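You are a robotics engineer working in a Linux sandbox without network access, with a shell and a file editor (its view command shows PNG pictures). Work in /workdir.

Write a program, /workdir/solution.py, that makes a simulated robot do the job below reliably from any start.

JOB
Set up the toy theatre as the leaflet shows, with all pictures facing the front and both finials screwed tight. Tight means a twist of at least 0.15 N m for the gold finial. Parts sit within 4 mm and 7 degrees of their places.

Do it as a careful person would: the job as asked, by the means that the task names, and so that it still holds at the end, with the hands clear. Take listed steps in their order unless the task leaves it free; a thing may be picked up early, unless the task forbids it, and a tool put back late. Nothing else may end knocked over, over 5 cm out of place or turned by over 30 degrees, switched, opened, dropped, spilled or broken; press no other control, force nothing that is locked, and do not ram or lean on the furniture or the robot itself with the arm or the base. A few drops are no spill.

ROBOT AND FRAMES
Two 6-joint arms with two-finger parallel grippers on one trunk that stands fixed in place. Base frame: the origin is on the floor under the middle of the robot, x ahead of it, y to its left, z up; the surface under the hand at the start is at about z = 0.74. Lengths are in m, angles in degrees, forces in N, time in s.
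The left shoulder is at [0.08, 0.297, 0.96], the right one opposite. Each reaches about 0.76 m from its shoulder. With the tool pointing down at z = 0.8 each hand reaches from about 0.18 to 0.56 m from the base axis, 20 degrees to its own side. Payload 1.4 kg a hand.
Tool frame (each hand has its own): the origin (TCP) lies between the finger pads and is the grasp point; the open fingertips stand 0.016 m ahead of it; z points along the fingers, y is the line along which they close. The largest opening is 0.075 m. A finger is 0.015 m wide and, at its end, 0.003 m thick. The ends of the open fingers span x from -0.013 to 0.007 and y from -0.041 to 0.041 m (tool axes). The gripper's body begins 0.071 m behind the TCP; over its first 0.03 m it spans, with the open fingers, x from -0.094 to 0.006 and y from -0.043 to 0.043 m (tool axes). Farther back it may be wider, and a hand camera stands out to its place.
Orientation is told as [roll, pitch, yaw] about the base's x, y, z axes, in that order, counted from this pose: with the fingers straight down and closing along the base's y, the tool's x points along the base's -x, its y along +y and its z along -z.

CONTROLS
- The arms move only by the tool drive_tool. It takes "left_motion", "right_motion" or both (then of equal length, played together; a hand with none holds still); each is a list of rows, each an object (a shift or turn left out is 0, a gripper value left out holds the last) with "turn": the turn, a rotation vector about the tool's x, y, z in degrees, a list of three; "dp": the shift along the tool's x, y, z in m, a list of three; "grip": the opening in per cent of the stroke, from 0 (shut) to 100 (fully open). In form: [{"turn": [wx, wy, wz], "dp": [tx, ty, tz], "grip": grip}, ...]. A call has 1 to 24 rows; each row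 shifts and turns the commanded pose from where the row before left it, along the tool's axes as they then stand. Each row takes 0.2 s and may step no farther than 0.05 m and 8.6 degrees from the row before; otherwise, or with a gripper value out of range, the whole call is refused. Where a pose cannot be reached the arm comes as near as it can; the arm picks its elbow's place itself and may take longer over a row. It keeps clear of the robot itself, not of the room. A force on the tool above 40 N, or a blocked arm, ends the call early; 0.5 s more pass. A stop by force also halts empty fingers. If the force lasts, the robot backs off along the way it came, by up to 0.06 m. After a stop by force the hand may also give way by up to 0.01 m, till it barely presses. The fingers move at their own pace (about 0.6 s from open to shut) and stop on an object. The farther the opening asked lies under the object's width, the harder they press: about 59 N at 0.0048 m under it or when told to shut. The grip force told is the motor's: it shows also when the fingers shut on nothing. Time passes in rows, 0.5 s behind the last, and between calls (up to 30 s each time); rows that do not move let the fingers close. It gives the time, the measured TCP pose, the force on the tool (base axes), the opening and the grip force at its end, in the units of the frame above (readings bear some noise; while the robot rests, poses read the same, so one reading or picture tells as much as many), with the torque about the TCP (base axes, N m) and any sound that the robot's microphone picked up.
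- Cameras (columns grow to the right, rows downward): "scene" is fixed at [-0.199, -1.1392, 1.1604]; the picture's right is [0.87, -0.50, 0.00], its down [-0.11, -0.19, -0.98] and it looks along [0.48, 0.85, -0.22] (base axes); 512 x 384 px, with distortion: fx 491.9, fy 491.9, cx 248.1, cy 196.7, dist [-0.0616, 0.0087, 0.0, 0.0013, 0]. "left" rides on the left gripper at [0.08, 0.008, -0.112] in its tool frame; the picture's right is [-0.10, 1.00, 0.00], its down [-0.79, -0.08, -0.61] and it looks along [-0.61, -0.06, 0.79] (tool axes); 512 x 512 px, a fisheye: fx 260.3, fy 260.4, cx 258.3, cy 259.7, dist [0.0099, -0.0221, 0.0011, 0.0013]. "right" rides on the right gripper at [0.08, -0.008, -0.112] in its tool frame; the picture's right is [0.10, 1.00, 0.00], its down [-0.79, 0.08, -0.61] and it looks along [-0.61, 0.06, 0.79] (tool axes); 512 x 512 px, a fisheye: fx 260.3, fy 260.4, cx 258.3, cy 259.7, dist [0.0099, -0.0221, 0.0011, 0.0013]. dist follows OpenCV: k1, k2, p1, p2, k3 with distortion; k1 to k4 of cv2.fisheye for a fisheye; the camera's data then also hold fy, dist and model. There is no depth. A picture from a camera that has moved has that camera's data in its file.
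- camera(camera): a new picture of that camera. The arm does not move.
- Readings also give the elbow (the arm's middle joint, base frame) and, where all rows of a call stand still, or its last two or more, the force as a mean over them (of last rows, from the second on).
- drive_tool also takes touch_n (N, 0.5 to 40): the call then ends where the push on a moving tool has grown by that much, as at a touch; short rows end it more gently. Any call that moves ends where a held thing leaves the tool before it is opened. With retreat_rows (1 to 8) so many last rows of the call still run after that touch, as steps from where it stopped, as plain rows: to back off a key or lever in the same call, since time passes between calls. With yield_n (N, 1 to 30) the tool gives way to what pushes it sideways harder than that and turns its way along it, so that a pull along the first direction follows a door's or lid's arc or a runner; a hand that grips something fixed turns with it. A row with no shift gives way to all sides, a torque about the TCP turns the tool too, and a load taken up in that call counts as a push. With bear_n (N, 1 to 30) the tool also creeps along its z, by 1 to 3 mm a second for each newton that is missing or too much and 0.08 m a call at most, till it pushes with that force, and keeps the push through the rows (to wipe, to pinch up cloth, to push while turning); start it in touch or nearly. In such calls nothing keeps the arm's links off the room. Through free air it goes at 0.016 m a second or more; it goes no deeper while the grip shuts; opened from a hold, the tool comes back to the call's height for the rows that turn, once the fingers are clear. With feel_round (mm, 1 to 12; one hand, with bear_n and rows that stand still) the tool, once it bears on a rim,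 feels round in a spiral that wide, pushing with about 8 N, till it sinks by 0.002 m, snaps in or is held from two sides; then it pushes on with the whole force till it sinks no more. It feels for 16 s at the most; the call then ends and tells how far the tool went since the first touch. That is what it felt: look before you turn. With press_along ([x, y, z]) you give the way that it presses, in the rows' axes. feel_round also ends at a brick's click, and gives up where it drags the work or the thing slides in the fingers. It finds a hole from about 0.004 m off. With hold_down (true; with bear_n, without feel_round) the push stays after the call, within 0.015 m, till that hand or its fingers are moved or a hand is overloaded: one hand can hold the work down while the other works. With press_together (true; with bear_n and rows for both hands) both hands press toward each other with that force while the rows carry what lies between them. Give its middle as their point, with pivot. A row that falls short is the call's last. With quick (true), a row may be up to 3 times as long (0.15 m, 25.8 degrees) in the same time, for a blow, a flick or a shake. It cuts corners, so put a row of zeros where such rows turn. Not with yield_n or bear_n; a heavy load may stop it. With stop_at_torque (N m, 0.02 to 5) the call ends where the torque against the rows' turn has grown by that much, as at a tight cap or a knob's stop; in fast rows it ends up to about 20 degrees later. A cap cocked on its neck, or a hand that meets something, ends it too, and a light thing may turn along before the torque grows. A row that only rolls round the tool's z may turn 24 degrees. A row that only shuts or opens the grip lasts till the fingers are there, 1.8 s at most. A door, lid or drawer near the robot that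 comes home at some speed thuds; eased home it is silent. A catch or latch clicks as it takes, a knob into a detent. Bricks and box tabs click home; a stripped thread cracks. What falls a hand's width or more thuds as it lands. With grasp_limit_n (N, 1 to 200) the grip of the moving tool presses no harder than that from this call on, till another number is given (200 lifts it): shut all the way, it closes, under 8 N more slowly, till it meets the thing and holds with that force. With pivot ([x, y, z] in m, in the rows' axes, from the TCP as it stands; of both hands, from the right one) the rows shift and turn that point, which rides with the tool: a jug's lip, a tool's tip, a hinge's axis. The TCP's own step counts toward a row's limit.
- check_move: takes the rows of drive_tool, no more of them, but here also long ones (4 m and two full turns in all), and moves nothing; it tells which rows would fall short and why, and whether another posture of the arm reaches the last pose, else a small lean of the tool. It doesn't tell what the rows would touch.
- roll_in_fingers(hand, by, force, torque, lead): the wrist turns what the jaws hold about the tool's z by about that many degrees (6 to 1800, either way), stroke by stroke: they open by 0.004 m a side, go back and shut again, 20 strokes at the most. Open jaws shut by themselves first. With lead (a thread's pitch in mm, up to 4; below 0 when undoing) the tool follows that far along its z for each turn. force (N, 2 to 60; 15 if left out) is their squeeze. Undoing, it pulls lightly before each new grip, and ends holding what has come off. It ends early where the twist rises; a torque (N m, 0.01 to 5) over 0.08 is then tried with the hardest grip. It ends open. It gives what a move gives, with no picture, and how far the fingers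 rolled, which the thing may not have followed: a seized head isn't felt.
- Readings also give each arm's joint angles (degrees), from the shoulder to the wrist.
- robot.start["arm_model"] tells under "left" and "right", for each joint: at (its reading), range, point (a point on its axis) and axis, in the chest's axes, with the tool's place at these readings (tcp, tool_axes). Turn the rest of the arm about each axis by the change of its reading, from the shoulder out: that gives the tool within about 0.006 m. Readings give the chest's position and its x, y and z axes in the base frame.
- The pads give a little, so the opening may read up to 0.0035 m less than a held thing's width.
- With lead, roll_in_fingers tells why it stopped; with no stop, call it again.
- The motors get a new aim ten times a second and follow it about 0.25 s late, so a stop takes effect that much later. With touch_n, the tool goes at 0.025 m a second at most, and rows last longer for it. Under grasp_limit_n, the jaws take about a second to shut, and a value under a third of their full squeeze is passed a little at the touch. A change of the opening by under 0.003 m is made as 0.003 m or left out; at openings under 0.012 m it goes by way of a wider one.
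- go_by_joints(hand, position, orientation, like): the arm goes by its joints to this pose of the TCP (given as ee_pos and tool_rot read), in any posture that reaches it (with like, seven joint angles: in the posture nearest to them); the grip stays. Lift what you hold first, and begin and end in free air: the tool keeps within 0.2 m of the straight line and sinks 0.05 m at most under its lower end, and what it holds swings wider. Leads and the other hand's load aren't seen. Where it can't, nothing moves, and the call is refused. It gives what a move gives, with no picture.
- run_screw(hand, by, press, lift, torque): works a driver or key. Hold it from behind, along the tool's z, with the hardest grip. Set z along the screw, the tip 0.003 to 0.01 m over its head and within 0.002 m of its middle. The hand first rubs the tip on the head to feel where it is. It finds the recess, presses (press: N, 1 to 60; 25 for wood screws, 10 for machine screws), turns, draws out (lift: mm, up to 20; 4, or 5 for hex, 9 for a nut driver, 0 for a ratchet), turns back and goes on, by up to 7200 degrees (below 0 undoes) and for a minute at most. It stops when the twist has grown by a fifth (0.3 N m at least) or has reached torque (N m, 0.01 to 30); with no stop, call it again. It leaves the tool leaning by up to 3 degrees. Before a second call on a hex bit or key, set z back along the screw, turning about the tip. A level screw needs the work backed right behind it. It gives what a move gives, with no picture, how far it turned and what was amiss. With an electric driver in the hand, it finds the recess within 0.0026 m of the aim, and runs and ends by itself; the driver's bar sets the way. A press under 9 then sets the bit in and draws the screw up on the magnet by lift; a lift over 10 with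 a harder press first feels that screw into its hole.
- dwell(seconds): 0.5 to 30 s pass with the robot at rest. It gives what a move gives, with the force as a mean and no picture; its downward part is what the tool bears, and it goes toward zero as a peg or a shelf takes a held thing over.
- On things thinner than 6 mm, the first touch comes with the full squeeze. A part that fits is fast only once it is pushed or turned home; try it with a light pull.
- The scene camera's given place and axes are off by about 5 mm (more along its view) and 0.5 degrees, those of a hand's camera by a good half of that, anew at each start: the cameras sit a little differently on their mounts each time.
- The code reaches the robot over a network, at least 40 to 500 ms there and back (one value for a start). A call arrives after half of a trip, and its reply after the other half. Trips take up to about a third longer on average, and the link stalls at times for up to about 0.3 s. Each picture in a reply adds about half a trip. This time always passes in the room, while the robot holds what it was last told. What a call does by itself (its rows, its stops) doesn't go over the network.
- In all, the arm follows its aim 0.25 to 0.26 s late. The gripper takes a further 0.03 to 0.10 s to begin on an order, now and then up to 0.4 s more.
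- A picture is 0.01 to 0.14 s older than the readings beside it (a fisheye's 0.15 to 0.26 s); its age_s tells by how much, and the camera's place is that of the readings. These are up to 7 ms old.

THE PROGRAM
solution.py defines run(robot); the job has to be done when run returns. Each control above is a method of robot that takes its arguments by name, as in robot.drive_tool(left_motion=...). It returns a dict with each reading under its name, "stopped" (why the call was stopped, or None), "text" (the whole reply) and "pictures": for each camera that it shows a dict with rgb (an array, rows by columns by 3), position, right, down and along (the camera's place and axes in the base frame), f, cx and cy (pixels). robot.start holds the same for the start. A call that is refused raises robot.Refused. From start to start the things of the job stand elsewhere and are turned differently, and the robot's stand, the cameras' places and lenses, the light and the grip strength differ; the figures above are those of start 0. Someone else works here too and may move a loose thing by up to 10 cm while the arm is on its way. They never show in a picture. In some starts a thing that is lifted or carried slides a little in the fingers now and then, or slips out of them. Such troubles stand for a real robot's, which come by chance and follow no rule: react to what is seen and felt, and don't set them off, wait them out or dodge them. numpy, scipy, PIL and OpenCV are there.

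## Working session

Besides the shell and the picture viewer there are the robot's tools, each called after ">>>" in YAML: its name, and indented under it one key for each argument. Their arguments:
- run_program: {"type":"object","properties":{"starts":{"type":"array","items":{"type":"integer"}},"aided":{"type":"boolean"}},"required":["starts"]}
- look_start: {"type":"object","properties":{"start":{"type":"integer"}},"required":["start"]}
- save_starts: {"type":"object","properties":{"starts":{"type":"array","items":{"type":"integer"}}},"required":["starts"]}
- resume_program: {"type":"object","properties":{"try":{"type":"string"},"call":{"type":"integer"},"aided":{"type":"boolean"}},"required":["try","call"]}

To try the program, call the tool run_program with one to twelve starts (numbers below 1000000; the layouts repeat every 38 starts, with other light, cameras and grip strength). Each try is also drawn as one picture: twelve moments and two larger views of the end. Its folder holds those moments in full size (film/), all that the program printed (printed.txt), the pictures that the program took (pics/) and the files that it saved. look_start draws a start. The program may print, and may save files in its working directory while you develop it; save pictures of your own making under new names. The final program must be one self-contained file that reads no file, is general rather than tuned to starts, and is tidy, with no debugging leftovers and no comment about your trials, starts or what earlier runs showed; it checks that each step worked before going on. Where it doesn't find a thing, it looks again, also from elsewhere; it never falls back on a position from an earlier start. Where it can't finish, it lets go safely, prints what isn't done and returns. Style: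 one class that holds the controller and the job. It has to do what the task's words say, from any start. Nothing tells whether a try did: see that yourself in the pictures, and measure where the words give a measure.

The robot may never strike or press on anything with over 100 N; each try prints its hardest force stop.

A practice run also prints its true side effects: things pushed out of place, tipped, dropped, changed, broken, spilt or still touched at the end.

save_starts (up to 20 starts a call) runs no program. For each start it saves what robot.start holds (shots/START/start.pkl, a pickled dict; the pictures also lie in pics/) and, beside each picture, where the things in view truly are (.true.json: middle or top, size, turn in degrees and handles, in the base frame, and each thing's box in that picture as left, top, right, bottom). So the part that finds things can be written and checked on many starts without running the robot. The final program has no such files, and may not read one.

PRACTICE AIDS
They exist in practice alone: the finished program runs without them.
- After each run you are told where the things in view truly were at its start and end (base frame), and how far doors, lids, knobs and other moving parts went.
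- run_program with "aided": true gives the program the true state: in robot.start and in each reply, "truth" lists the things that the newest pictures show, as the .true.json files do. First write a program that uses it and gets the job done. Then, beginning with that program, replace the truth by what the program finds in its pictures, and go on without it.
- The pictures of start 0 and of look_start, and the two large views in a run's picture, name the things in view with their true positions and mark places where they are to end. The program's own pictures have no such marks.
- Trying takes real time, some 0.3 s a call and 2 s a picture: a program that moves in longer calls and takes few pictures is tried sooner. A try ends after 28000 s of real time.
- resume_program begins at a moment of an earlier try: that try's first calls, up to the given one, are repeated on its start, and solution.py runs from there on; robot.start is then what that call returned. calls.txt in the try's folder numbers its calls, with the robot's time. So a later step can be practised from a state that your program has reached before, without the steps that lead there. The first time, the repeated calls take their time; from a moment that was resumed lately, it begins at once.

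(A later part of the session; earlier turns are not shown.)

```bash
cd /workdir && cat dev/find.py dev/arm.py; sed -n 286,298p dev/job.py
```

```text
from arm import *


# ---------------------------------------------------------------- searching pictures

def likeness(colours, paints):
    """How much the colours look like these paints, from 0 to 1; shade and sheen count less than hue."""
    miss, tones = tone(colours) - TONES[paints], TONES[paints]
    vivid, ray = length(tones[..., :2]), unit(tones[..., :2] + 1e-6)
    paler = np.sum(miss[..., :2] * ray, -1) / (0.05 + 0.22 * vivid)
    other = (miss[..., 0] * ray[..., 1] - miss[..., 1] * ray[..., 0]) / (0.05 + 0.07 * vivid)
    return (1 + (paler ** 2 + other ** 2 + (miss[..., 2] / 0.35) ** 2) / 6) ** -3 * (paints != PAINT['unknown'])


def resting(model, up):
    """The model's pose with this side up, its middle over the origin and its lowest point at height 0."""
    axes = Rotation.align_vectors([Z], [up])[0].as_matrix()
    skin = model.skin @ axes.T
    return pose(-np.r_[(axes @ model.middle)[:2], skin[:, 2].min()], axes)


def stencil(model, rest):
    """Points that are seen from above on the resting model, their paints, and points on the floor around it."""
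    skin = apply(rest, model.skin)
    pitch = max(2 * MM, np.sqrt(np.prod(np.ptp(skin, axis=0)[:2]) / 160))
    low, high = skin.min(0) - 3 * pitch, skin.max(0) + 3 * pitch
    grid = np.mgrid[low[0]:high[0]:pitch, low[1]:high[1]:pitch, 0:1].reshape(3, -1).T
    rays = unit(grid - 2 * Z)
    face, depth = cast(2 * Z, rays, apply(rest, model.faces))
    apart = cKDTree(skin[:, :2]).query(grid[:, :2])[0]
    rim = grid[(face < 0) & (apart > 5 * MM) & (apart < 5 * MM + 1.2 * pitch)]
    return (2 * Z + rays * depth[:, None])[face >= 0], model.paints[face[face >= 0]], rim[::len(rim) // 40 + 1]


def backdrop(view, nodes):
    """The view at half size: its colours, how well the known things explain them, and the points of these that it shows."""
    grid = np.mgrid[0:view.rgb.shape[0]:2, 0:view.rgb.shape[1]:2].transpose(1, 2, 0)[..., ::-1] + 0.0
    colours = view.rgb[::2, ::2]
    _, behind, depths = (each.reshape(grid.shape[:2]) for each in look_along(view, grid.reshape(-1, 2), nodes))
    explained = np.max([likeness(colours, np.roll(behind, step, axis)) for step in (-1, 1) for axis in (0, 1)], 0)
    return Thing(view=view, colours=colours, explained=explained,
                 floors=world(view.eye)[:3, 3] + to_rays(view, grid) * depths[..., None],
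                 clear=in_picture(view, grid) & (behind != PAINT['hand']) & (depths < 0.55))


def suggest(back, model, ups, turns, most):
    """Poses at which the model, lying on the known things, would explain colours that these don't explain."""
    view, floors, origin = back.view, back.floors, world(back.view.eye)[:3, 3]
    own = np.unique(model.paints)
    evidence = np.stack([(likeness(back.colours, paint) - back.explained) * back.clear for paint in own] + [0.0 * back.clear])
    evidence[own.size] = -np.maximum(evidence[np.flatnonzero(own != PAINT['board'])].max(0), 0)
    evidence = ndimage.gaussian_filter(evidence, (0, 0.8, 0.8))
    evidence[:, [0, -1]] = evidence[:, :, [0, -1]] = 0
    scored = []
    for up in ups:
        rest = resting(model, up)
        points, paints, rim = stencil(model, rest)
        layers = np.r_[np.searchsorted(own, paints), np.full(len(rim), own.size)]
        weights = np.r_[np.full(len(points), 1 / len(points)), np.full(len(rim), 0.8 / len(rim))]
        main = np.bincount(layers[:len(points)], paints != PAINT['board']).argmax()
        anchors = points[layers[:len(points)] == main]
        anchors = anchors[len(anchors) // 8::len(anchors) // 4 + 1]
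        pitch = max(3 * MM, model.radius / 16)
        seeds = floors[(evidence[main] > 0.25) & (floors[..., 2] < TABLE_HEIGHT + 0.035)]
        seeds = seeds[thin_out(seeds[:, :2], pitch)][:, None]
        seeds = seeds + (origin - seeds) * anchors[:, 2:] / (origin[2] - seeds[..., 2:])
        for turn in turns if len(seeds) else ():
            middles = (seeds - anchors @ spin(turn * Z).T).reshape(-1, 3)
            poses = pose(middles[thin_out(middles, pitch)], spin(turn * Z))
            cells = to_pixels(view, apply(inverse(world(view.eye)) @ poses, np.r_[points, rim])) / 2
            cells = np.clip(np.round(cells).astype(int), 0, np.array(floors.shape[1::-1]) - 1)
            scores = evidence[layers, cells[..., 1], cells[..., 0]] @ weights
            scored += [(scores[k], id(up), poses[k] @ rest) for k in np.argsort(-scores)[:4] if scores[k] > 0.1]
    chosen = []
    for score, kind, place in sorted(scored, key=lambda each: -each[0]):
        if len(chosen) < most and not any(kind == other and alike(model, place, taken, 0.5) for _, other, taken in chosen):
            chosen.append((score, kind, place))
    return [(score, place) for score, _, place in chosen]


def alike(model, first, second, within):
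    """Whether the model fills the same space at two poses, within this share of its size."""
    apart = cKDTree(apply(first, model.skin)).query(apply(second, model.skin[::8]))[0]
    return np.percentile(apart, 95) < within * (0.3 * model.radius + 0.015)


def shows(result, node):
    """Whether a fit found the node's outline, as far as the pictures should show it."""
    return result.count[node.name] < 25 or result.share[node.name] > 0.4


def agreement(views, nodes, node):
    """How much of the node the pictures should show, and how well the colours match its paints at each spot."""
    seen, matches = [], [np.zeros(1)]
    for view in views:
        pixels = project(view, apply(world(node), node.model.skin[::3]))
        pixels = pixels[thin_out(pixels, 3)]
        inside = pixels[in_picture(view, pixels)]
        owners, paints, _ = look_along(view, inside, nodes)
        own = (owners == [each is node for each in nodes].index(True)) & (paints != PAINT['unknown'])
        seen.append(own.sum() / len(pixels))
        if own.any():
            matches.append(likeness(sample(view.rgb, inside[None, own])[0], paints[own]))
    return max(seen), np.concatenate(matches)


def weigh(views, nodes, model, place):
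    """Fits the model to the views from this place on: how well it shows there (about 1 at best), and its pose then."""
    trial = frame('trial', None, place, model)
    for shift, turn, rounds in ((6, 8, 3), (2, 4, 2)):
        result = fit(views, nodes + [trial], [trial], [(trial, spread_about(trial, shift, turn))], rounds)
        count, share = result.count['trial'], result.share['trial']
        if share < 0.2:
            return 0.0, trial.pose
    seen, colours = agreement(views, nodes + [trial], trial)
    sunk = max(0, TABLE_HEIGHT - apply(trial.pose, model.skin)[:, 2].min())
    return share * count / (count + 8) + 0.6 * colours.mean() - 0.5 * max(0, 0.5 - seen) - 25 * sunk, trial.pose


def sightings(backs, nodes, guide, ups):
    """The different poses at which the views seem to show the guide, with their scores."""
    views, turns = [back.view for back in backs], np.arange(0, 360, 10) * DEG
    guesses = [(*guess, back.view) for back in backs for guess in suggest(back, guide, ups, turns, 6)]
    found = []
    for worth, place, view in sorted(guesses, key=lambda each: -each[0])[:24]:
        sight = world(view.eye)[:3, 3] - apply(place, guide.middle)
        for raised in (place, shifted(place, 0.016 * sight / sight[2]))[:2 if worth > 0.3 else 1]:
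            if not any(score > 1 and alike(guide, raised, taken, 0.15) for score, taken in found):
                found.append(weigh(views, nodes, guide, raised))
    found.sort(key=lambda each: -each[0])
    return [(score, place) for k, (score, place) in enumerate(found)
            if score > 0.4 and not any(alike(guide, place, taken, 0.1) for _, taken in found[:k])]


def readings_of(views, nodes, part, place):
    """The scores and the poses of the likeliest ways in which the part can be turned at this place."""
    def colours(trial):
        return np.sum(np.minimum(agreement(views, nodes + [trial], trial)[1], 0.45) - 0.15)

    trials = [frame('trial', None, place @ mixup, part.model) for mixup in part.mixups]
    return [weigh(views, nodes, part.model, trial.pose) for trial in sorted(trials, key=colours)[-3:]]


def clash(first, first_place, second, second_place):
    """Whether two parts would fill the same space."""
    apart = cKDTree(apply(first_place, first.model.skin)).query(apply(second_place, second.model.skin))[0]
    return (apart < 4 * MM).sum() > 0.3 * min(len(first.model.skin), len(second.model.skin))
from kit import *


# ---------------------------------------------------------------- the arms

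UPPER_ARM, FOREARM, FOREARM_BEND, WRIST = 0.264, np.hypot(0.245, 0.06), np.arctan2(0.06, 0.245), 0.074
TOOL_FROM_WRIST = np.array([0.044, 0, 0.1663])
JOINT_RANGES = DEG * np.array([(-140, -88, 2, -88, -88, -118), (140, 118, 175, 88, 88, 118)])
JOINT_LAGS = DEG * np.array([0.12, 0.45, 0.25, 0.3, 0.26, 0.25])  # how far friction keeps each joint behind its aim
JOINT_LEVERS = np.array([0.5, 0.5, 0.45, 0.3, 0.25, 0.15])
# A finger's sections (mm): z, y of its inner and its outer face, x of its slanted edge
FINGER = np.array([(16, 0, 2.5, -5), (5, 0, 4.6, -15), (-6, 0, 6.3, -23), (-20, 0.8, 11, -36), (-34, 2, 17, -60),
                   (-48, 3, 23, -94), (-58, 3, 24, -94)])


def to_joints(hand, tools):
    """The joint angles for tool poses, and how far they stay from the arm's limits (negative: out of reach)."""
    wrist = tools[..., :3, 3] - tools[..., :3, :3] @ TOOL_FROM_WRIST - hand.shoulder
    swing = np.arctan2(wrist[..., 1], wrist[..., 0])
    local = spin(-swing[..., None] * Z) @ tools[..., :3, :3]
    pitch = np.arctan2(local[..., 0, 2], local[..., 2, 2])
    local = spin(-pitch[..., None] * Y) @ local
    out, up = length(wrist[..., :2]) - 0.02 - WRIST * np.sin(pitch), wrist[..., 2] - WRIST * np.cos(pitch)
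    span = np.hypot(out, up)
    bend = np.arccos(np.clip((span ** 2 - UPPER_ARM ** 2 - FOREARM ** 2) / (2 * UPPER_ARM * FOREARM), -1, 1))
    lean = np.arctan2(out, up) - np.arctan2(FOREARM * np.sin(bend), UPPER_ARM + FOREARM * np.cos(bend))
    joints = np.stack([swing, lean, bend + FOREARM_BEND, (pitch - lean - bend - FOREARM_BEND + np.pi) % (2 * np.pi) - np.pi,
                       np.arctan2(local[..., 1, 2], local[..., 2, 2]), np.arctan2(local[..., 0, 1], local[..., 0, 0])], -1)
    spare = np.minimum(joints - JOINT_RANGES[0], JOINT_RANGES[1] - joints).min(-1)
    return joints, np.minimum(spare, 10 * (UPPER_ARM + FOREARM - span))


def to_links(hand, joints):
    """The tool's pose at these joint angles, and each joint's place and axis."""
    axes = np.array([Z, Y, Y, Y, -X, -Z])
    steps = np.array([hand.shoulder, 0.02 * X, UPPER_ARM * Z, (-0.06, 0, 0.245), WRIST * Z, 0 * Z])
    link, places, directions = np.eye(4), [], []
    for k in range(6):
        link = link @ pose(steps[k], spin(joints[..., k, None] * axes[k]))
        places.append(link[..., :3, 3])
        directions.append(link[..., :3, :3] @ axes[k])
    return Thing(tool=link @ pose(TOOL_FROM_WRIST), places=np.stack(places, -2), axes=np.stack(directions, -2))


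def error_effects(hand, joints):
    """How each unknown of the arm's calibration shifts and turns the tool, in the tool's axes."""
    links = to_links(hand, joints)
    tip, axes = links.tool[..., None, :3, 3], links.tool[..., :3, :3]
    masses = np.concatenate([links.places[..., 2:5, :], apply(links.tool, [(-0.04, 0, -0.1)]).reshape(tip.shape)], -2)
    levers = np.cross(masses[..., None, :, :] - links.places[..., :, None, :], -Z)
    beyond = np.array([(1, 1, 1, 1), (1, 1, 1, 1), (0, 1, 1, 1), (0, 0, 1, 1), (0, 0, 0, 1), (0, 0, 0, 1)])
    loads = np.einsum('...jmk,...jk,jm->...j', levers, links.axes, beyond * (1, 0.7, 0.3, 0.7)) / (1, 0.8, 0.4, 0.1, 0.05, 0.02)
    each = np.concatenate([np.cross(links.axes, tip - links.places) @ axes, links.axes @ axes], -1)
    stand = np.concatenate([np.concatenate([axes, 0 * axes], -1),
                            np.concatenate([np.cross(np.eye(3), tip - (0.45, 0, 0.75)) @ axes, axes], -1)], -2)
    effects = [each * factor[..., None] for factor in (joints ** 0, joints ** 0, loads, np.tanh(8 * loads))]
    return np.swapaxes(np.concatenate(effects + [stand, 0 * each + np.eye(6)], -2), -1, -2)


# The unknowns: each joint's passing play, offset, sag and play under load; the arm's stand; the tool's mount
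ERROR_SIZES = np.r_[np.outer([0.35, 0.8, 0.5, 0.4], [1, 0.6, 0.6, 1, 1.3, 1.5]).ravel() * DEG, np.diag(spread((10, 10, 4), (0.3, 0.3, 1.2))),
                    np.diag(spread(1.5, 1.7))]


def true_tool(hand, joints):
    return nudge(to_links(hand, joints).tool, error_effects(hand, joints) @ hand.errors)


def joints_for(hand, tools):
    """The joint readings at which the tool truly has these poses, and how far they stay from the limits."""
    joints, spare = to_joints(hand, tools)
    for _ in range(2):
        errors = error_effects(hand, joints) @ hand.errors
        joints, spare = to_joints(hand, tools @ inverse(nudge(np.eye(4), errors)))
    return joints, spare


def lags_of(hand):
    """How far the joints stand behind their aims, as far as their friction accounts for it."""
    return np.clip(to_joints(hand, hand.aim)[0] - hand.joints, -JOINT_LAGS, JOINT_LAGS)


def tool_doubt(hand):
    """The uncertainty of the tool's true pose, as a matrix root."""
    effects = error_effects(hand, hand.joints)
    return np.linalg.cholesky(effects @ hand.doubts @ effects.T)


def learn_errors(hand, root, values, covariance):
    """Kalman step: a picture moved the tool by root @ values and left this share of its uncertainty."""
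    gain = hand.doubts @ np.linalg.solve(root, error_effects(hand, hand.joints)).T
    hand.errors = hand.errors + gain @ values
    hand.doubts = hand.doubts - gain @ (np.eye(6) - covariance) @ gain.T


def forget_play(hand, travel):
    """The joints' play changes as they move."""
    kept = np.r_[np.full(6, 0.95 * np.exp(-travel / 0.5)), np.full(len(ERROR_SIZES) - 6, 0.9998)]
    hand.errors = hand.errors * kept
    hand.doubts = hand.doubts * np.outer(kept, kept) + np.diag((1 - kept ** 2) * ERROR_SIZES ** 2)


def finger_model(side):
    rings = [np.array([(6, inner, z), (6, outer, z), (back, outer, z), (back, inner, z)]) * (1, side, 1)
             for z, inner, outer, back in FINGER]
    return shape(*[loft(first, second, 'hand', exact=second[0, 2] > -50) for first, second in zip(rings, rings[1:])])


def palm_model():
    return shape(box((-94, 7), (-45, 45), (-80, -56), 'hand', exact=False),
                 box((68, 92), (-18, 18), (-140, -122), 'hand', exact=False),
                 loft(ring(30, -80, (-44, 0), 8), ring(34, -270, (-44, 0), 8), 'hand', exact=False))


def make_hand(name, start):
    side = 1 if name == 'left' else -1
    tool = frame(name + ' hand', None, np.eye(4), palm_model())
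    hand = Thing(name=name, side=side, shoulder=np.add(start['chest position'], (0.06, 0.3 * side, 0)), tool=tool,
                 fingers=[frame(f'{name} finger {k}', tool, np.eye(4), finger_model(k)) for k in (1, -1)],
                 errors=0 * ERROR_SIZES, doubts=np.diag(ERROR_SIZES ** 2), joints=None, held=None)
    take_readings(hand, start)
    hand.aim = hand.read
    hand.eye = frame(name + ' camera', tool, inverse(hand.read) @ camera_pose(start['pictures'][name]))
    return hand


def camera_pose(picture):
    return pose(picture['position'], Rotation.from_matrix(np.c_[picture['right'], picture['down'], picture['along']]).as_matrix())


def take_readings(hand, reply):
    axes = Rotation.from_euler('xyz', reply[hand.name + '_tool_rot'], degrees=True).as_matrix() @ TOOL_DOWN
    hand.read, hand.opening = pose(reply[hand.name + '_ee_pos'], axes), reply[hand.name + '_width']
    hand.squeeze, hand.twist = reply[hand.name + '_grip_force'], reply[hand.name + '_ft_torque'][2]
    joints = to_joints(hand, hand.read)[0]
    if hand.joints is not None and length(joints - hand.joints) > 0.2 * DEG:
        forget_play(hand, length(joints - hand.joints))
    hand.joints, hand.tool.pose = joints, true_tool(hand, joints)
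    for finger, side in zip(hand.fingers, (1, -1)):
        finger.pose = pose(side * hand.opening / 2 * Y)


# ---------------------------------------------------------------- room to move

def finger_balls():
    """Balls (x, y, z, radius) that fill a finger."""
    balls, z = [], 13.8
    while z > -56:
        outer, back = (np.interp(-z, -FINGER[:, 0], FINGER[:, column]) for column in (2, 3))
        radius = max(2.2, 0.55 * outer)
        ends = 6 - 0.8 * radius, back + 0.8 * radius
        balls += [(x, outer / 2, z, radius) for x in np.linspace(*ends, int((ends[0] - ends[1]) / (1.7 * radius)) + 2)]
        z -= 1.7 * radius
    return np.array(balls) * MM


FINGER_BALLS = finger_balls()
PALM_BALLS = MM * np.array([(x, y, -70, 14) for x in np.linspace(-83, -4, 5) for y in np.linspace(-34, 34, 5)]
                           + [(-44, 0, z, 32) for z in (-105, -135, -165, -195)] + [(-84, 0, -93, 19)]
                           + [(x, 0, -114, 9) for x in (0, 20, 40, 58)] + [(80, y, -112, 18) for y in (-10, 10)])


def gripper_balls(opening, load=()):
    """Balls that fill the gripper and the points that it carries, in the tool's axes."""
    finger = FINGER_BALLS + (0, opening / 2, 0, 0)
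    load = np.reshape(load, (-1, 3))
    load = load[thin_out(load, 7 * MM)]
    return np.r_[finger, finger * (1, -1, 1, 1), PALM_BALLS, np.c_[load, np.full(len(load), 1 * MM)]]


def arm_balls(hand, joints, tools, gripper):
    """The middles and the radii of balls that fill the gripper and its arm."""
    links = to_links(hand, joints)
    elbow, bend, wrist = (links.places[:, k] for k in (2, 3, 4))
    arm = [wrist + 0.045 * links.axes[:, 4], (wrist + bend) / 2] + [bend + share * (elbow - bend) for share in np.linspace(0, 1, 6)]
    return np.concatenate([apply(tools, gripper[:, :3]), np.stack(arm, 1)], 1), np.r_[gripper[:, 3], 0.036, 0.038, [0.05] * 6]


def gaps_between(middles, radii, other):
    """For each set of balls, its least distance from another arm's balls."""
    others, sizes = other[0][0], other[1]
    gaps = np.full(len(middles), 1.0)
    for k in np.flatnonzero(cKDTree(others).query(middles, distance_upper_bound=0.16)[0].min(1) < 1):
        gaps[k] = (cdist(middles[k], others) - radii[:, None] - sizes).min()
    return gaps


def gaps_in(room, middles, radii, give=0):
    """For each set of balls, its least distance from the things, the table, the leaflet and the robot's trunk.

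    The fingertips may come nearer to the table by 'give'. The bulky parts keep higher beside the board,
    where other things may lie."""
    on_board = over_board(apply(inverse(room.board), middles), -2 * MM)
    x, y, z = np.moveaxis(apply(inverse(room.table), middles), -1, 0)
    floor = np.where(on_board, -0.018, -0.024 + 0.045 * (np.abs(y) > 0.41) * (radii > 0.0135))
    leaflet = np.maximum.reduce([0.175 + 0.25 * z - x, np.abs(y) - 0.31, z - 0.26])
    trunk = np.maximum(middles[..., 0] - 0.12, middles[..., 2] - 0.93)
    gaps = np.minimum.reduce([z - floor + give * (radii < 4 * MM), leaflet, trunk]) - radii
    for some in (radii <= 0.015, radii > 0.015):
        near = room.things.query(middles[:, some], distance_upper_bound=radii[some].max() + 0.025)[0]
        gaps[:, some] = np.minimum(gaps[:, some], near - radii[some])
    return gaps.min(1, initial=0.025)

    def lock_on_board(self, views):
        """Finds the board in each view, and lets the hands share what they disagree by; returns how many saw it."""
        def level(values):
            return pose((*values[:2], self.board.pose[2, 3]), spin(values[2] * Z))

        def errors(values):
            return [np.linalg.solve(tool_doubt(hand), twist_to(hand.tool.pose, level(values) @ inverse(place)))
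                    for hand, place in seen.values()]

        seen, hints = {}, []
        for view in (*views, views[0]):
            place = None if view.hand.name in seen else self.board_in(view, hints)
```

```bash
cd /workdir && cat dev/harness.py dev/off.py; W=200 tmp/f.sh 035_start109 470 640
```

```text
# development only: logs, overlays and checkpoints round the builder
import pickle as _pk, time as _time, os as _os, traceback as _tb
np.set_printoptions(precision=1, suppress=True, linewidth=200)
_K = np.r_[[1e3] * 3, [1 / DEG] * 3]
_log = None
def say(*a):
    global _log
    _log = _log or open('log.txt', 'w'); print(*a, file=_log, flush=True)
def _overlay(view, nodes, wanted):
    im = cv2.resize(np.clip(255 * (view.rgb.clip(0) / 255) ** 0.85, 0, 255).astype(np.uint8), None, fx=2, fy=2, interpolation=cv2.INTER_CUBIC)
    m = outlines(view, nodes, wanted)
    if len(m.owner):
        st, me = find_steps(m, 3); f = ((abs(st) < 1.2) & (me > 0.15)).any(1)
        for p, g in zip(m.pixels, f):
            c = ((p + 0.5) * 2 - 0.5) * 16; cv2.circle(im, (int(c[0]), int(c[1])), 12, (0, 255, 0) if g else (255, 0, 255), -1, cv2.LINE_AA, 4)
    return im[..., ::-1]
class Spy:
    def __init__(s, robot): s.r = robot; s.start = robot.start; s.Refused = getattr(robot, 'Refused', Exception); s.n = 0; s.t = 0; s.calls = []; s.last = {}
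    def __getattr__(s, name):
        def f(**kw):
            r = getattr(s.r, name)(**kw); s.n += 1; s.t = r.get('time', s.t)
            if name != 'camera': s.last = r
            s.calls.append((s.n, name, kw, {k: v for k, v in r.items() if k not in ('pictures', 'text')}))
            extra = [l for l in r['text'].split('\n') if l and not l.startswith(('left_', 'right_', 'chest', 'time', 'left joints', 'right joints'))] if name != 'camera' else []
            if r['stopped'] or extra: say(f'   #{s.n} {name} !', r['stopped'], extra)
            return r
        return f
class Dev(TheatreBuilder):
    depth = 0; QUIET = ('other', 'nodes', 'call', 'room', 'balls', 'body', 'view_of', 'snap', 'keep', 'drive', 'route', 'align', 'look', 'misses', 'goal_costs', 'source_costs', 'meeting', 'watch', 'above', 'glide', 'doubt', 'standoff', 'withdraw', 'close_in', 'let_go', 'target', 'stroke', 'scattered', 'swung', 'pulled', 'shut_idle', 'squeeze', 'engaged', 'seated', 'free_spots', 'handle_hold', 'next_part', 'build', 'reach', 'outlook', 'holder', 'crossing', 'guesses', 'refit', 'touch', 'board_in', 'threaded', 'settle', 'regrip', 'prepare', 'assemble')
    def __init__(s, robot):
        super().__init__(Spy(robot)); s.lessons = []; _os.makedirs('ov', exist_ok=True)
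    def align(s, views, loose=(), *a, **kw):
        before = [v.hand.tool.pose for v in views] + [s.stage.pose] + [n.pose for n, _ in loose]; t = _time.time()
        r = super().align(views, loose, *a, **kw)
        after = [v.hand.tool.pose for v in views] + [s.stage.pose] + [n.pose for n, _ in loose]
        say('  ' * s.depth + f'#{s.robot.n} align', 'ok' if r.good else 'BAD', f'{_time.time()-t:.1f}s', [(c, round(float(x), 2)) for c, x in r.by_view], {k: (r.count[k], round(x, 2)) for k, x in r.share.items() if k != 'board'},
            *[f'{n}{twist_to(x, y) * _K}' for n, x, y in zip([v.hand.name[0] for v in views] + ['st'] + ['pt'] * 9, before, after) if n != 'st' or np.abs(twist_to(x, y) * _K).max() > 0.25])
        for k, v in enumerate(views):
            n = s.robot.n - len(views) + 1 + k
            cv2.imwrite(f'ov/{n:03d}_{v.hand.name}.jpg', _overlay(v, s.nodes(), [x for x in s.nodes() if x is not s.table]))
            root = np.eye(6)
            s.lessons.append(dict(n=n, hand=v.hand.name, good=r.good, joints=v.hand.joints, read=v.hand.read, tool=v.hand.tool.pose, before=before[k], eye=v.hand.eye.pose, opening=v.hand.opening, held=v.hand.held and v.hand.held.name,
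                                  poses={x.name: world(x) for x in s.nodes() + v.blinds}, by_view=r.by_view[k]))
        return r
    def watch(s, part, *a, **kw):
        r = super().watch(part, *a, **kw); m = s.misses(part) * 1e3
        seen, col = agreement(r.views, s.nodes(), part)
        say('  ' * s.depth + f'      seen {seen:.2f} col {col.mean():.2f} sh {r.share[part.name]:.2f}', *(('miss', m.ravel(), 'tilt', spin_of((inverse(s.target(part)) @ world(part))[:3, :3]) / DEG) if np.abs(m).max() < 45 else ()))
        return r
    def glide(s, hand, aim, step, **kw):
        d = (aim - hand.aim)[:3, 3]; r0 = hand.read; r = super().glide(hand, aim, step, **kw)
        if _tb.extract_stack()[-2].name != 'move': say('  ' * s.depth + f'#{s.robot.n} glide', d * 1e3, 'went', (hand.read - r0)[:3, 3] * 1e3, 'lead', (hand.aim - hand.read)[:3, 3] * 1e3, 'F', s.reading(hand))
        return r
    def reading(s, h): return np.array(s.robot.last.get(h.name + '_wrist_force', (0, 0, 0)))
    def persist(s, action, *part):
        s.checkpoint(part[0].name if part else 'step'); return TheatreBuilder.persist(s, action, *part)
    def recover(s, part):
        s.checkpoint('RECOVER'); return TheatreBuilder.recover(s, part)
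    def sweep(s, hand, tools, **kw):
        r = super().sweep(hand, tools, **kw)
        say('  ' * s.depth + f'#{s.robot.n} sweep {len(tools)}', r, 'J6', round(hand.joints[5] / DEG), 'Tz', hand.twist, 'F', s.reading(hand), 'err', (hand.tool.pose - tools[-1])[:3, 3] * 1e3); return r
    def plan(s, part):
        t = _time.time(); c, holds = super().plan(part)
        say('  ' * s.depth + f'#{s.robot.n} plan {part.name} {c:.1f}', *[f'{h.hand.name[0]}{h.width*1e3:.0f}' for h in holds], f'{_time.time()-t:.0f}s'); return c, holds
    def locate(s, parts, views):
        t = _time.time(); _pk.dump((parts, views, s.nodes()), open(f'views_{s.robot.n:03d}.pkl', 'wb')); r = super().locate(parts, views)
        say('  ' * s.depth + f'#{s.robot.n} locate {len(views)} views {_time.time()-t:.0f}s', *[f'{p.name} ' + ('MISSING' if p in r else str(apply(inverse(s.table.pose) @ world(p), p.model.middle) * 1e3)) for p in parts]); return r
    def checkpoint(s, tag):
        _pk.dump({k: v for k, v in vars(s).items() if k not in ('robot', 'lessons', 'setbacks')}, open(f'state_{s.robot.n:03d}.pkl', 'wb')); say(f'== checkpoint {s.robot.n} {tag} t={s.robot.t}')
def _short(x):
    if isinstance(x, Thing): return getattr(x, 'name', 'thing')
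    if isinstance(x, np.ndarray): return str(x[:3, 3] * 1e3) if x.shape == (4, 4) else str(x) if x.size < 7 else 'array'
    if isinstance(x, (list, tuple)): return '[' + ','.join(_short(y) for y in x[:4]) + ']'
    return f'{x:.4g}' if isinstance(x, float) else str(x)
def _wrap(name):
    def f(s, *a, **kw):
        t = _time.time(); big = name not in ('move', 'set_opening', 'travel')
        if big: say('  ' * s.depth + f'#{s.robot.n} > {name}', *map(_short, a))
        s.depth += 1
        try: r = getattr(TheatreBuilder, name)(s, *a, **kw)
        except RuntimeError as e:
            if not hasattr(e, 'told'): e.told = say(f'#{s.robot.n} !! {name}:', e)
            raise
        finally: s.depth -= 1
        more = ''
        if not big: h = a[0]; more = f'F{s.reading(h)} w{h.opening*1e3:.1f}' + (f' err{np.r_[(h.tool.pose[:3,3]-a[1][:3,3])*1e3, spin_of(h.tool.pose[:3,:3]@a[1][:3,:3].T)/DEG]}' if name != 'set_opening' else '')
        say('  ' * s.depth + f'#{s.robot.n} < {name}', *(() if big else map(_short, a)), '->', _short(r), f'{_time.time()-t:.1f}s', more); return r
    return f
for _n, _f in list(vars(TheatreBuilder).items()):
    if callable(_f) and not _n.startswith('_') and _n not in Dev.QUIET and _n not in vars(Dev): setattr(Dev, _n, _wrap(_n))
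def run(robot):
    t = _time.time()
    if 'RESUME' in globals():
        d = Dev.__new__(Dev); d.robot = Spy(robot); d.lessons = []; _os.makedirs('ov', exist_ok=True); restore(d, '/workdir/runs/' + RESUME); Dev.prepare = lambda s: None
    else: d = Dev(robot)
    try: dev_main(d)
    except Exception: say(_tb.format_exc()); print(_tb.format_exc().strip().split('\n')[-1])
    finally:
        _pk.dump((d.lessons, d.robot.calls), open('record.pkl', 'wb')); d.checkpoint('end'); print(f'real {_time.time()-t:.0f}s')
def restore(d, path):
    vars(d).update(_pk.load(open(path, 'rb'))); d.setbacks = (RuntimeError, d.robot.Refused); d.depth = 0; d.robot.n = int(path.split('_')[-1][:-4]); renew(d)
def renew(d):
    fresh = make_parts(); d.P = {p.name: p for p in d.parts}; d.parts = [d.P[f.name] for f in fresh]
    for f, p in zip(fresh, d.parts):
        for k, v in vars(f).items():
            if k not in ('parent', 'pose', 'done') or not hasattr(p, k): setattr(p, k, [d.P[x.name] for x in v] if k == 'bearers' else v)
        p.grips = make_grips(p)
    if d.table.parent is not None:
        d.table.parent, d.table.pose = None, d.board.pose
        for p in d.parts: p.done = p.parent is d.stage
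        for h in d.hands: h.squeeze = h.twist = 0
import sys,pickle,glob,time; sys.path.insert(0,'/workdir/dev')
from job import *
import job
np.set_printoptions(precision=1,suppress=True,linewidth=200)
def state(path):
    if not path.endswith('.pkl'): path=sorted(glob.glob(f'/workdir/runs/{path}/state_*.pkl'))[-1]
    else: path='/workdir/runs/'+path
    d=TheatreBuilder.__new__(TheatreBuilder); vars(d).update(pickle.load(open(path,'rb'))); renew(d); return d
def put(h,T,opening=None):
    h.joints=joints_for(h,T)[0]; h.tool.pose=true_tool(h,h.joints); h.read=h.aim=to_links(h,h.joints).tool
    if opening is not None:
        h.opening=opening
        for f,s in zip(h.fingers,(1,-1)): f.pose=pose(s*opening/2*Y)
def hold(d,p,H):
    p.parent,p.pose=H.hand.tool,inverse(H.pose); H.hand.held=p; H.hand.width=H.width; put(H.hand,H.hand.tool.pose,H.width)
def fake_travel(d):
    def travel(h,g):
        ok=d.route(h,g) is not None
        if ok: put(h,g)
        else: print('   no route')
        return ok
    d.travel=travel
def renew(d):
    fresh = make_parts(); d.P = {p.name: p for p in d.parts}; d.parts = [d.P[f.name] for f in fresh]
    for f, p in zip(fresh, d.parts):
        for k, v in vars(f).items():
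            if k not in ('parent', 'pose', 'done') or not hasattr(p, k): setattr(p, k, [d.P[x.name] for x in v] if k == 'bearers' else v)
        p.grips = make_grips(p)
    if d.table.parent is not None:
        d.table.parent, d.table.pose = None, d.board.pose
        for p in d.parts: p.done = p.parent is d.stage
        for h in d.hands: h.squeeze = h.twist = 0
 #288 < set_opening left 0 1.6s F[0.3 0.9 0.3] w15.1
 #289 < set_opening right 0.036 1.6s F[-0.3 -0.7 -0.5] w36.0
 #290 < move right [364. -86.3 943.5] 3.5s F[0.2 0.1 -1.4] w36.0 err[0. 0.7 0.7 0.2 -0. 0.2]
 #290 < hand_over 50.0s 
 #290 > insert right post left
 #290 > park right
 #291 < travel right [270. -360. 970.] -> True 5.8s F[0.5 -0.4 -0.5] w36.0 err[-0.1 3.1 -2.5 0.6 0.3 -0.2]
 #291 < park -> True 5.8s 
 #292 < travel left [353.7 -75.3 935. ] -> True 6.8s F[-1.3 2.1 0.6] w15.0 err[-1.6 0.5 -1.3 -0.2 0.3 0.5]
 #293 align ok 0.2s [(705, 0.86)] {'stage': (127, 0.87), 'right post': (198, 0.88)} l[0.7 0.4 -0.4 -0.2 0.2 -0. ] pt[-0.2 0. -0.1 0. 0.2 -0.7]
 seen 0.90 col 0.21 sh 0.88 miss [-1.6 1.3 40.7 -1.6 1.3 40.6] tilt [0. 0.3 -0.1]
 #293 > stand_by right post left array
 #294 < set_opening right 0 1.8s F[-0.6 0.2 -0.4] w0.0
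 #294 > aim right array 0.19 0.6109 [[0.4 0.1 1. ]] [[array,array]]
 #295 < travel right [358.6 -183.1 884.1] -> True 3.9s F[0.9 -0.2 -0.4] w0.0 err[2.4 -1.9 0.4 -0.6 -0.3 0. ]
 #295 < aim -> True 5.0s 
 #295 < stand_by -> [left,right] 6.8s 
 #297 align ok 0.3s [(709, 0.86), (1322, 0.84)] {'stage': (417, 0.92), 'right post': (445, 0.84)} l[0.2 -0.1 -0.1 -0.1 -0. -0. ] r[-0.5 -0.2 -0.9 0. -0.4 0. ] pt[0. 1.1 0.5 0.4 0. -0.2]
 seen 0.93 col 0.39 sh 0.84 miss [-1.5 2.2 41.3 -1.6 2.2 41.2] tilt [0.4 0.3 -0.4]
 #297 > peck right post left [left,right]
 #298 < move left [353.1 -75.2 911.5] 0.004 3.7s F[0.3 -0.1 0.7] w15.0 err[-1.1 0.3 -1.8 0.3 0.3 -0.1]
 #300 align ok 0.4s [(691, 0.84), (1302, 0.82)] {'stage': (404, 0.92), 'right post': (437, 0.79)} l[0.3 -0.1 -0.2 -0. 0.1 -0. ] r[0.1 0.1 -0. -0. -0. -0. ] pt[-0.1 -0.2 -0.5 -0.2 0. -0.2]
 seen 0.95 col 0.37 sh 0.79 miss [-1.9 1.2 16.8 -1.9 1.2 16.7] tilt [0.1 0.3 -0.3]
 #301 < move left [353.2 -75.6 901.5] 0.002 5.1s F[0.9 0.1 4.8] w15.0 err[-1.1 1.1 3.5 0.1 0.3 0.3]
 #303 align ok 0.4s [(683, 0.84), (1296, 0.83)] {'stage': (400, 0.91), 'right post': (436, 0.82)} l[-0.1 -0.2 -0.1 0. -0. 0.1] r[0.1 0.1 0. -0. -0. -0. ] pt[-0.1 -0.1 -0.4 0.1 0. -0.1]
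 seen 0.92 col 0.37 sh 0.82 miss [-2.1 1.1 11.8 -2.1 1.1 11.7] tilt [0.2 0.3 0.1]
 #304 < move left [354.5 -75.9 912.4] 0.004 5.3s F[-1. 1.2 -0.5] w15.0 err[-2.2 1.2 -3.2 0.3 0.3 -0. ]
 #305 < move left [354.5 -75.9 901.9] 0.002 3.8s F[2.5 -2.5 0.9] w15.0 err[-0.6 0.6 -2.3 0.1 0. -0.1]
 #307 align ok 0.3s [(678, 0.84), (1313, 0.84)] {'stage': (415, 0.92), 'right post': (417, 0.84)} l[-0.2 -0.6 0.5 0. 0. 0. ] r[0. 0.1 0. 0. 0. -0. ] pt[0. -0.6 -0.2 -0.3 -0.1 -0.3]
 seen 0.90 col 0.38 sh 0.84 miss [-0. -0.7 5.6 -0.1 -0.7 5.6] tilt [-0.2 -0. -0.4]
 #307 > press_home right post left [left,right]
 #308 < move left [353.4 -75.5 889.6] 0.002 7.1s F[-1.1 0. 2.5] w15.0 err[0.3 -0.1 3.1 -0.2 0.1 -0.3]
 #310 align ok 0.4s [(672, 0.85), (1252, 0.84)] {'stage': (397, 0.93), 'right post': (401, 0.86)} l[-0.4 -0.3 -0.3 -0. -0. 0.1] r[0. 0. 0. 0. -0. 0.] pt[0.1 0.6 0.3 0.2 -0. -0. ]
 seen 0.92 col 0.38 sh 0.86 miss [0.1 -0.4 -0.1 -0. -0.4 -0.1] tilt [-0.1 -0. -0.4]
 #310 < press_home -> True 11.3s 
 #310 < peck 39.8s 
 #310 < insert -> [left,right] 62.9s 
 #311 < move left [353.4 -75.7 893.3] 0.002 5.7s F[0. -0.6 2.2] w15.0 err[-1. -0.8 0.2 -0.1 -0. -0.2]
 #312 < set_opening left 0.025 2.7s F[0.3 -1. 0.4] w25.1
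 #313 < move left [352.2 -60.9 941. ] 2.0s F[0. 0.1 -0.4] w25.1 err[-0.5 -0.2 -1. 0. 0.2 -0.1]
 #315 align ok 0.3s [(688, 0.87), (1321, 0.83)] {'stage': (396, 0.91), 'right post': (438, 0.89)} l[-0.1 -1. 0.6 -0. 0.1 0.1] r[0.1 0.3 0.2 -0. 0. 0. ] pt[0.7 0.4 -0. -0.4 0.1 -0.1]
 seen 0.94 col 0.45 sh 0.89 miss [-0.3 -0.8 0.1 -0.3 -0.8 0.2] tilt [-0.5 0. -0.4]
#315 < install 153.1s 
== checkpoint 315 left post t=568.1
#315 > install left post
 #315 plan left post 4.4 r6 2s
 #315 > take left post thing
 #316 < set_opening right 0.02 2.2s F[0.7 -0.1 0.2] w20.0
 #317 < travel right [463.3 -265.5 784.2] -> True 2.7s F[0.8 0. 4.3] w20.0 err[-0.7 3. 4.1 0. -0.1 0.9]
 #318 align ok 0.1s [(374, 0.72)] {'stage': (0, 0.0), 'left post': (87, 0.85)} r[3.1 0.2 1. -0.2 0.2 0.1] pt[-0.8 -0.3 -0.1 0.3 -0.6 0.5]
 seen 0.80 col 0.42 sh 0.85
 #319 < move right [478.4 -258.8 772.2] 1.4s F[-1.3 0. 0.5] w20.0 err[-1. 0. -0.7 0.1 0.3 -0.2]
 #320 align ok 0.2s [(295, 0.75)] {'stage': (0, 0.0), 'left post': (75, 0.85)} r[-1.8 -0.4 -0.1 0.1 -0.3 0.2] pt[0.6 -0.1 -0.2 0.1 -0.3 -0.6]
 seen 0.72 col 0.25 sh 0.85
 #321 < move right [493.8 -251.1 762.1] 2.4s F[-1.8 -0.7 2.6] w20.0 err[-0.8 -0.9 4.1 0. -0.7 -0.1]
 #322 align ok 0.2s [(263, 0.7)] {'stage': (0, 0.0), 'left post': (47, 0.74)} r[-0.5 0.2 0.4 0. -0.1 0.1] pt[-0.8 -0.6 -0.5 -0.3 0.2 0.1]
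 seen 0.51 col 0.12 sh 0.74
 #323 < move right [494.3 -251.2 761.9] 2.0s F[-2.2 -1.3 2.4] w19.9 err[1.5 0.2 4.1 0. -0.8 0.2]
 #324 < set_opening right 0 3.0s F[-1.6 0.2 1.5] w3.9
 #324 < take 17.0s 
 #325 < move right [495. -250.4 794.2] 4.1s F[0.5 -1. -1.4] w3.9 err[-2.3 0.3 -1. -0.1 0.8 0. ]
 #325 > insert left post right
 #325 > park left
 #326 < travel left [270. 360. 970.] -> True 4.3s F[0.8 -1.2 -0.2] w25.1 err[3.5 -2.7 1.4 -0.4 -0.2 -0.2]
 #326 < park -> True 4.3s 
 #326 < travel right [359.9 110.9 958.8] -> False 19.4s F[0.8 0.1 -1.6] w3.9 err[132.7 -361. -165.6 -21.1 -84. -16.4]
 #326 > park left
 #327 < travel left [270. 360. 970.] -> True 10.9s F[1.4 -0.5 0.9] w25.1 err[2.1 -1.7 0.4 -0.2 0.1 -0.2]
 #327 < park -> True 10.9s 
 #327 < travel right [359.9 110.9 958.8] -> False 19.0s F[0.1 0.2 -2.1] w4.1 err[132.6 -361. -165.6 -21.1 -84. -16.4]
 #327 < travel right [359.9 110.9 958.8] -> False 16.5s F[0.1 0.2 -2.1] w4.1 err[132.6 -361. -165.6 -21.1 -84. -16.4]
#327 !! insert: the right hand finds no free way
== checkpoint 327 RECOVER t=601.4
#328 < move left [272.1 358.4 1000.4] 26.0s F[-0.5 -0.3 -1. ] w25.1 err[-0.8 0.1 -0.6 0. 0. -0.1]
#329 < move right [492.1 -249.8 823.3] 2.4s F[0.5 -0.6 -0.7] w4.1 err[-3.2 0.1 -2.5 -0. 0.5 -0. ]
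#329 > install left post
 #329 plan left post 1.0 r6 1s
 #329 > insert left post right
 #329 < travel right [359.9 110.9 958.8] -> False 17.8s F[0.5 -0.6 -0.7] w4.1 err[129. -360.7 -138. -21.2 -83.4 -16.2]
 #329 > park left
 #330 < travel left [270. 360. 970.] -> True 12.5s F[1.7 0.4 1.5] w25.1 err[1.2 -0.6 1.4 -0.3 0.1 -0.2]
 #330 < park -> True 12.5s 
 #330 < travel right [359.9 110.9 958.8] -> False 12.4s F[0.1 0. -1.7] w4.1 err[128.7 -360.7 -138. -21.1 -83.3 -16.3]
 #330 < travel right [359.9 110.9 958.8] -> False 16.8s F[0.1 0. -1.7] w4.1 err[128.7 -360.7 -138. -21.1 -83.3 -16.3]
#330 !! insert: the right hand finds no free way
== checkpoint 330 RECOVER t=642.7
#331 < move left [271.2 359.6 1001.4] 23.8s F[-0.7 0.1 -0.5] w25.1 err[-1. -0.6 -0.5 0. 0. -0.1]
#332 < move right [488.1 -249.9 850.9] 2.3s F[-0.1 -0.3 -1.3] w4.1 err[-1. 0.7 -1.1 -0. 0.3 0. ]
#332 > install left post
 #332 plan left post 1.0 r6 1s
 #332 > insert left post right
 #332 < travel right [359.9 110.9 958.8] -> False 15.8s F[-0.1 -0.3 -1.3] w4.1 err[127.2 -360.1 -109. -21.2 -83. -16.2]
 #332 > park left
 #333 < travel left [270. 360. 970.] -> True 11.9s F[1.2 -1.3 1.2] w25.1 err[0.1 -0.6 0.9 -0.3 0.1 -0.3]
 #333 < park -> True 11.9s 
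 #333 < travel right [359.9 110.9 958.8] -> False 20.6s F[-0.5 -0.2 -1.9] w4.1 err[127.5 -360.1 -108.6 -21.1 -83.1 -16.2]
 #333 < travel right [359.9 110.9 958.8] -> False 15.3s F[-0.5 -0.2 -1.9] w4.1 err[127.5 -360.1 -108.6 -21.1 -83.1 -16.2]
#333 !! insert: the right hand finds no free way
== checkpoint 333 RECOVER t=681.9
#334 < move left [270.1 359.5 1000.9] 18.9s F[-1.1 0.1 -0.6] w25.1 err[-1.8 -0.3 -1.6 0. 0.2 0. ]
#335 < move right [487.9 -249.3 880.8] 2.1s F[-0.1 0. -1.6] w4.1 err[-1.9 -0.1 -3.2 0.2 0.5 -0.1]
#335 > install left post
 #335 plan left post 1.0 r6 1s
 #335 > insert left post right
 #335 < travel right [359.9 110.9 958.8] -> False 14.2s F[-0.1 0. -1.6] w4.1 err[126.2 -360.3 -81.2 -21.1 -82.7 -16.2]
 #335 > park left
 #336 < travel left [270. 360. 970.] -> True 10.0s F[0.8 0.2 0.9] w25.1 err[0.5 -0.6 1.2 -0.2 -0.1 -0.4]
 #336 < park -> True 10.0s 
 #337 < travel right [359.9 110.9 958.8] -> True 20.2s F[-0.3 -0.2 0.3] w4.1 err[1.3 -2.7 -0.5 -0.4 -0.4 -0. ]
 #338 align ok 0.5s [(1222, 0.86)] {'stage': (27, 1.0), 'left post': (43, 0.16)} r[-2.7 1. 0.9 0.1 -0.5 0.1] pt[0.1 0.1 0. 0. -0. -0. ]
 #339 align ok 0.2s [(1228, 0.85)] {'stage': (28, 1.0), 'left post': (49, 0.2)} r[-0. 0.2 -0. 0. 0. 0. ] pt[-1.7 2. 0.2 0.4 0.3 0.1]
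#339 !! insert: the left post isn't seen where it should be
== checkpoint 339 RECOVER t=728.2
#340 < move left [270.2 359.4 1001. ] 2.8s F[-2.4 -0.2 -1. ] w25.1 err[-0.4 0.7 -0.7 -0.1 0.1 0.1]
#341 < move right [362.5 107.8 985.8] 2.4s F[5.9 2.7 0.8] w4.1 err[-1.6 -0. 0.2 -0.2 0.5 0.1]
#341 > install left post
 #341 plan left post 1.0 r6 1s
 #341 > insert left post right
 #342 < travel right [360.1 111. 958.8] -> True 2.1s F[5.2 2.5 0.6] w4.1 err[0.1 -1.9 -1.7 -0.3 -0.3 -0.1]
 #343 align ok 0.4s [(1217, 0.84)] {'stage': (31, 1.0), 'left post': (41, 0.17)} r[-2.2 0.1 1.4 0.1 -0.2 0.2] pt[-0. 0. 0. 0. -0. 0.]
 #344 align ok 0.1s [(1224, 0.84)] {'stage': (30, 0.97), 'left post': (48, 0.25)} r[-0. 0. 0. 0. 0. 0.] pt[-2.9 4.7 0.3 1.2 0.7 -0. ]
#344 !! insert: the left post isn't seen where it should be
#344 > stand_down
 #345 drive_tool ! None ['left hand out of reach, approached as far as the arm can: row 5 (row 5: joint 4 at its end (1 is at the shoulder); short by 0.007 m and 0.0 degrees)']
 #345 < move left [269.8 360.2 1030.4] 2.3s F[-1.5 0.5 -0.9] w25.1 err[1.1 0.1 -8. 0.2 0.2 -0.1]
 #346 < move right [360.4 108.7 983.1] 2.2s F[-0.6 -1. -1.6] w4.1 err[-1.1 -0.5 -0.9 -0.2 0.4 0. ]
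 #346 > put_away left post
 #346 > set_down right [347.7 181.5 746.1]
 #348 < travel right [340.4 179.5 941. ] -> True 20.5s F[0.4 -6.8 -1.6] w4.1 err[-0.4 -0.8 0.9 0.5 0.9 -0.3]
 #349 align ok 0.2s [(1462, 0.79)] {'stage': (298, 0.46), 'left post': (44, 0.23)} r[-1.5 0.5 0.4 -0. 0.4 -0.1] pt[-0.1 0. 0. 0. 0. 0. ]
 #350 align ok 0.1s [(1466, 0.79)] {'stage': (300, 0.47), 'left post': (45, 0.29)} r[-0.2 -0. -0. 0. 0.1 0. ] pt[-0.2 0.8 0.2 0.2 0. -0.1]
#350 !! set_down: the left post isn't seen where it should be
 #350 > return_board
 #350 < return_board 0.0s 
 #350 > park left
 #351 < travel left [270. 360. 970.] -> True 2.1s F[1. 0.4 0.2] w25.1 err[0.9 0.2 -7.5 -0. 0.1 -0.3]
 #351 < park -> True 2.1s 
 #351 > park right
 #353 < travel right [270. -360. 970.] -> True 13.4s F[2.9 -0.3 1.2] w4.1 err[1.6 0.7 0.6 -0.2 0. 0.4]
 #353 < park -> True 13.4s 
#353 < stand_down 56.2s 
== checkpoint 353 end t=776.7
```

```bash
cd /workdir && ls runs/035_start109 | head -40; cat tmp/mont.py; python tmp/mont.py tmp/a.png 3 0.6 runs/035_start109/ov/318_right.jpg runs/035_start109/ov/322_right.jpg runs/035_start109/ov/338_right.jpg runs/035_start109/ov/344_right.jpg runs/035_start109/ov/349_right.jpg runs/035_start109/ov/350_right.jpg
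```

```text
calls.txt
film
film.png
log.txt
ov
pics
printed.txt
record.pkl
solution.py
state_009.pkl
state_038.pkl
state_070.pkl
state_099.pkl
state_127.pkl
state_157.pkl
state_191.pkl
state_262.pkl
state_315.pkl
state_327.pkl
state_330.pkl
state_333.pkl
state_339.pkl
state_353.pkl
views_009.pkl
import cv2, numpy as np, sys
def mont(files, out, cols, scale=1):
    ims=[cv2.imread(f) for f in files]
    h=max(i.shape[0] for i in ims); w=max(i.shape[1] for i in ims)
    rows=(len(ims)+cols-1)//cols
    M=np.zeros((rows*h,cols*w,3),np.uint8)
    for k,i in enumerate(ims):
        M[(k//cols)*h:(k//cols)*h+i.shape[0],(k%cols)*w:(k%cols)*w+i.shape[1]]=i
    if scale!=1: M=cv2.resize(M,None,fx=scale,fy=scale,interpolation=cv2.INTER_CUBIC)
    cv2.imwrite(out,M)
if __name__=='__main__':
    mont(sys.argv[4:],sys.argv[1],int(sys.argv[2]),float(sys.argv[3]))
```

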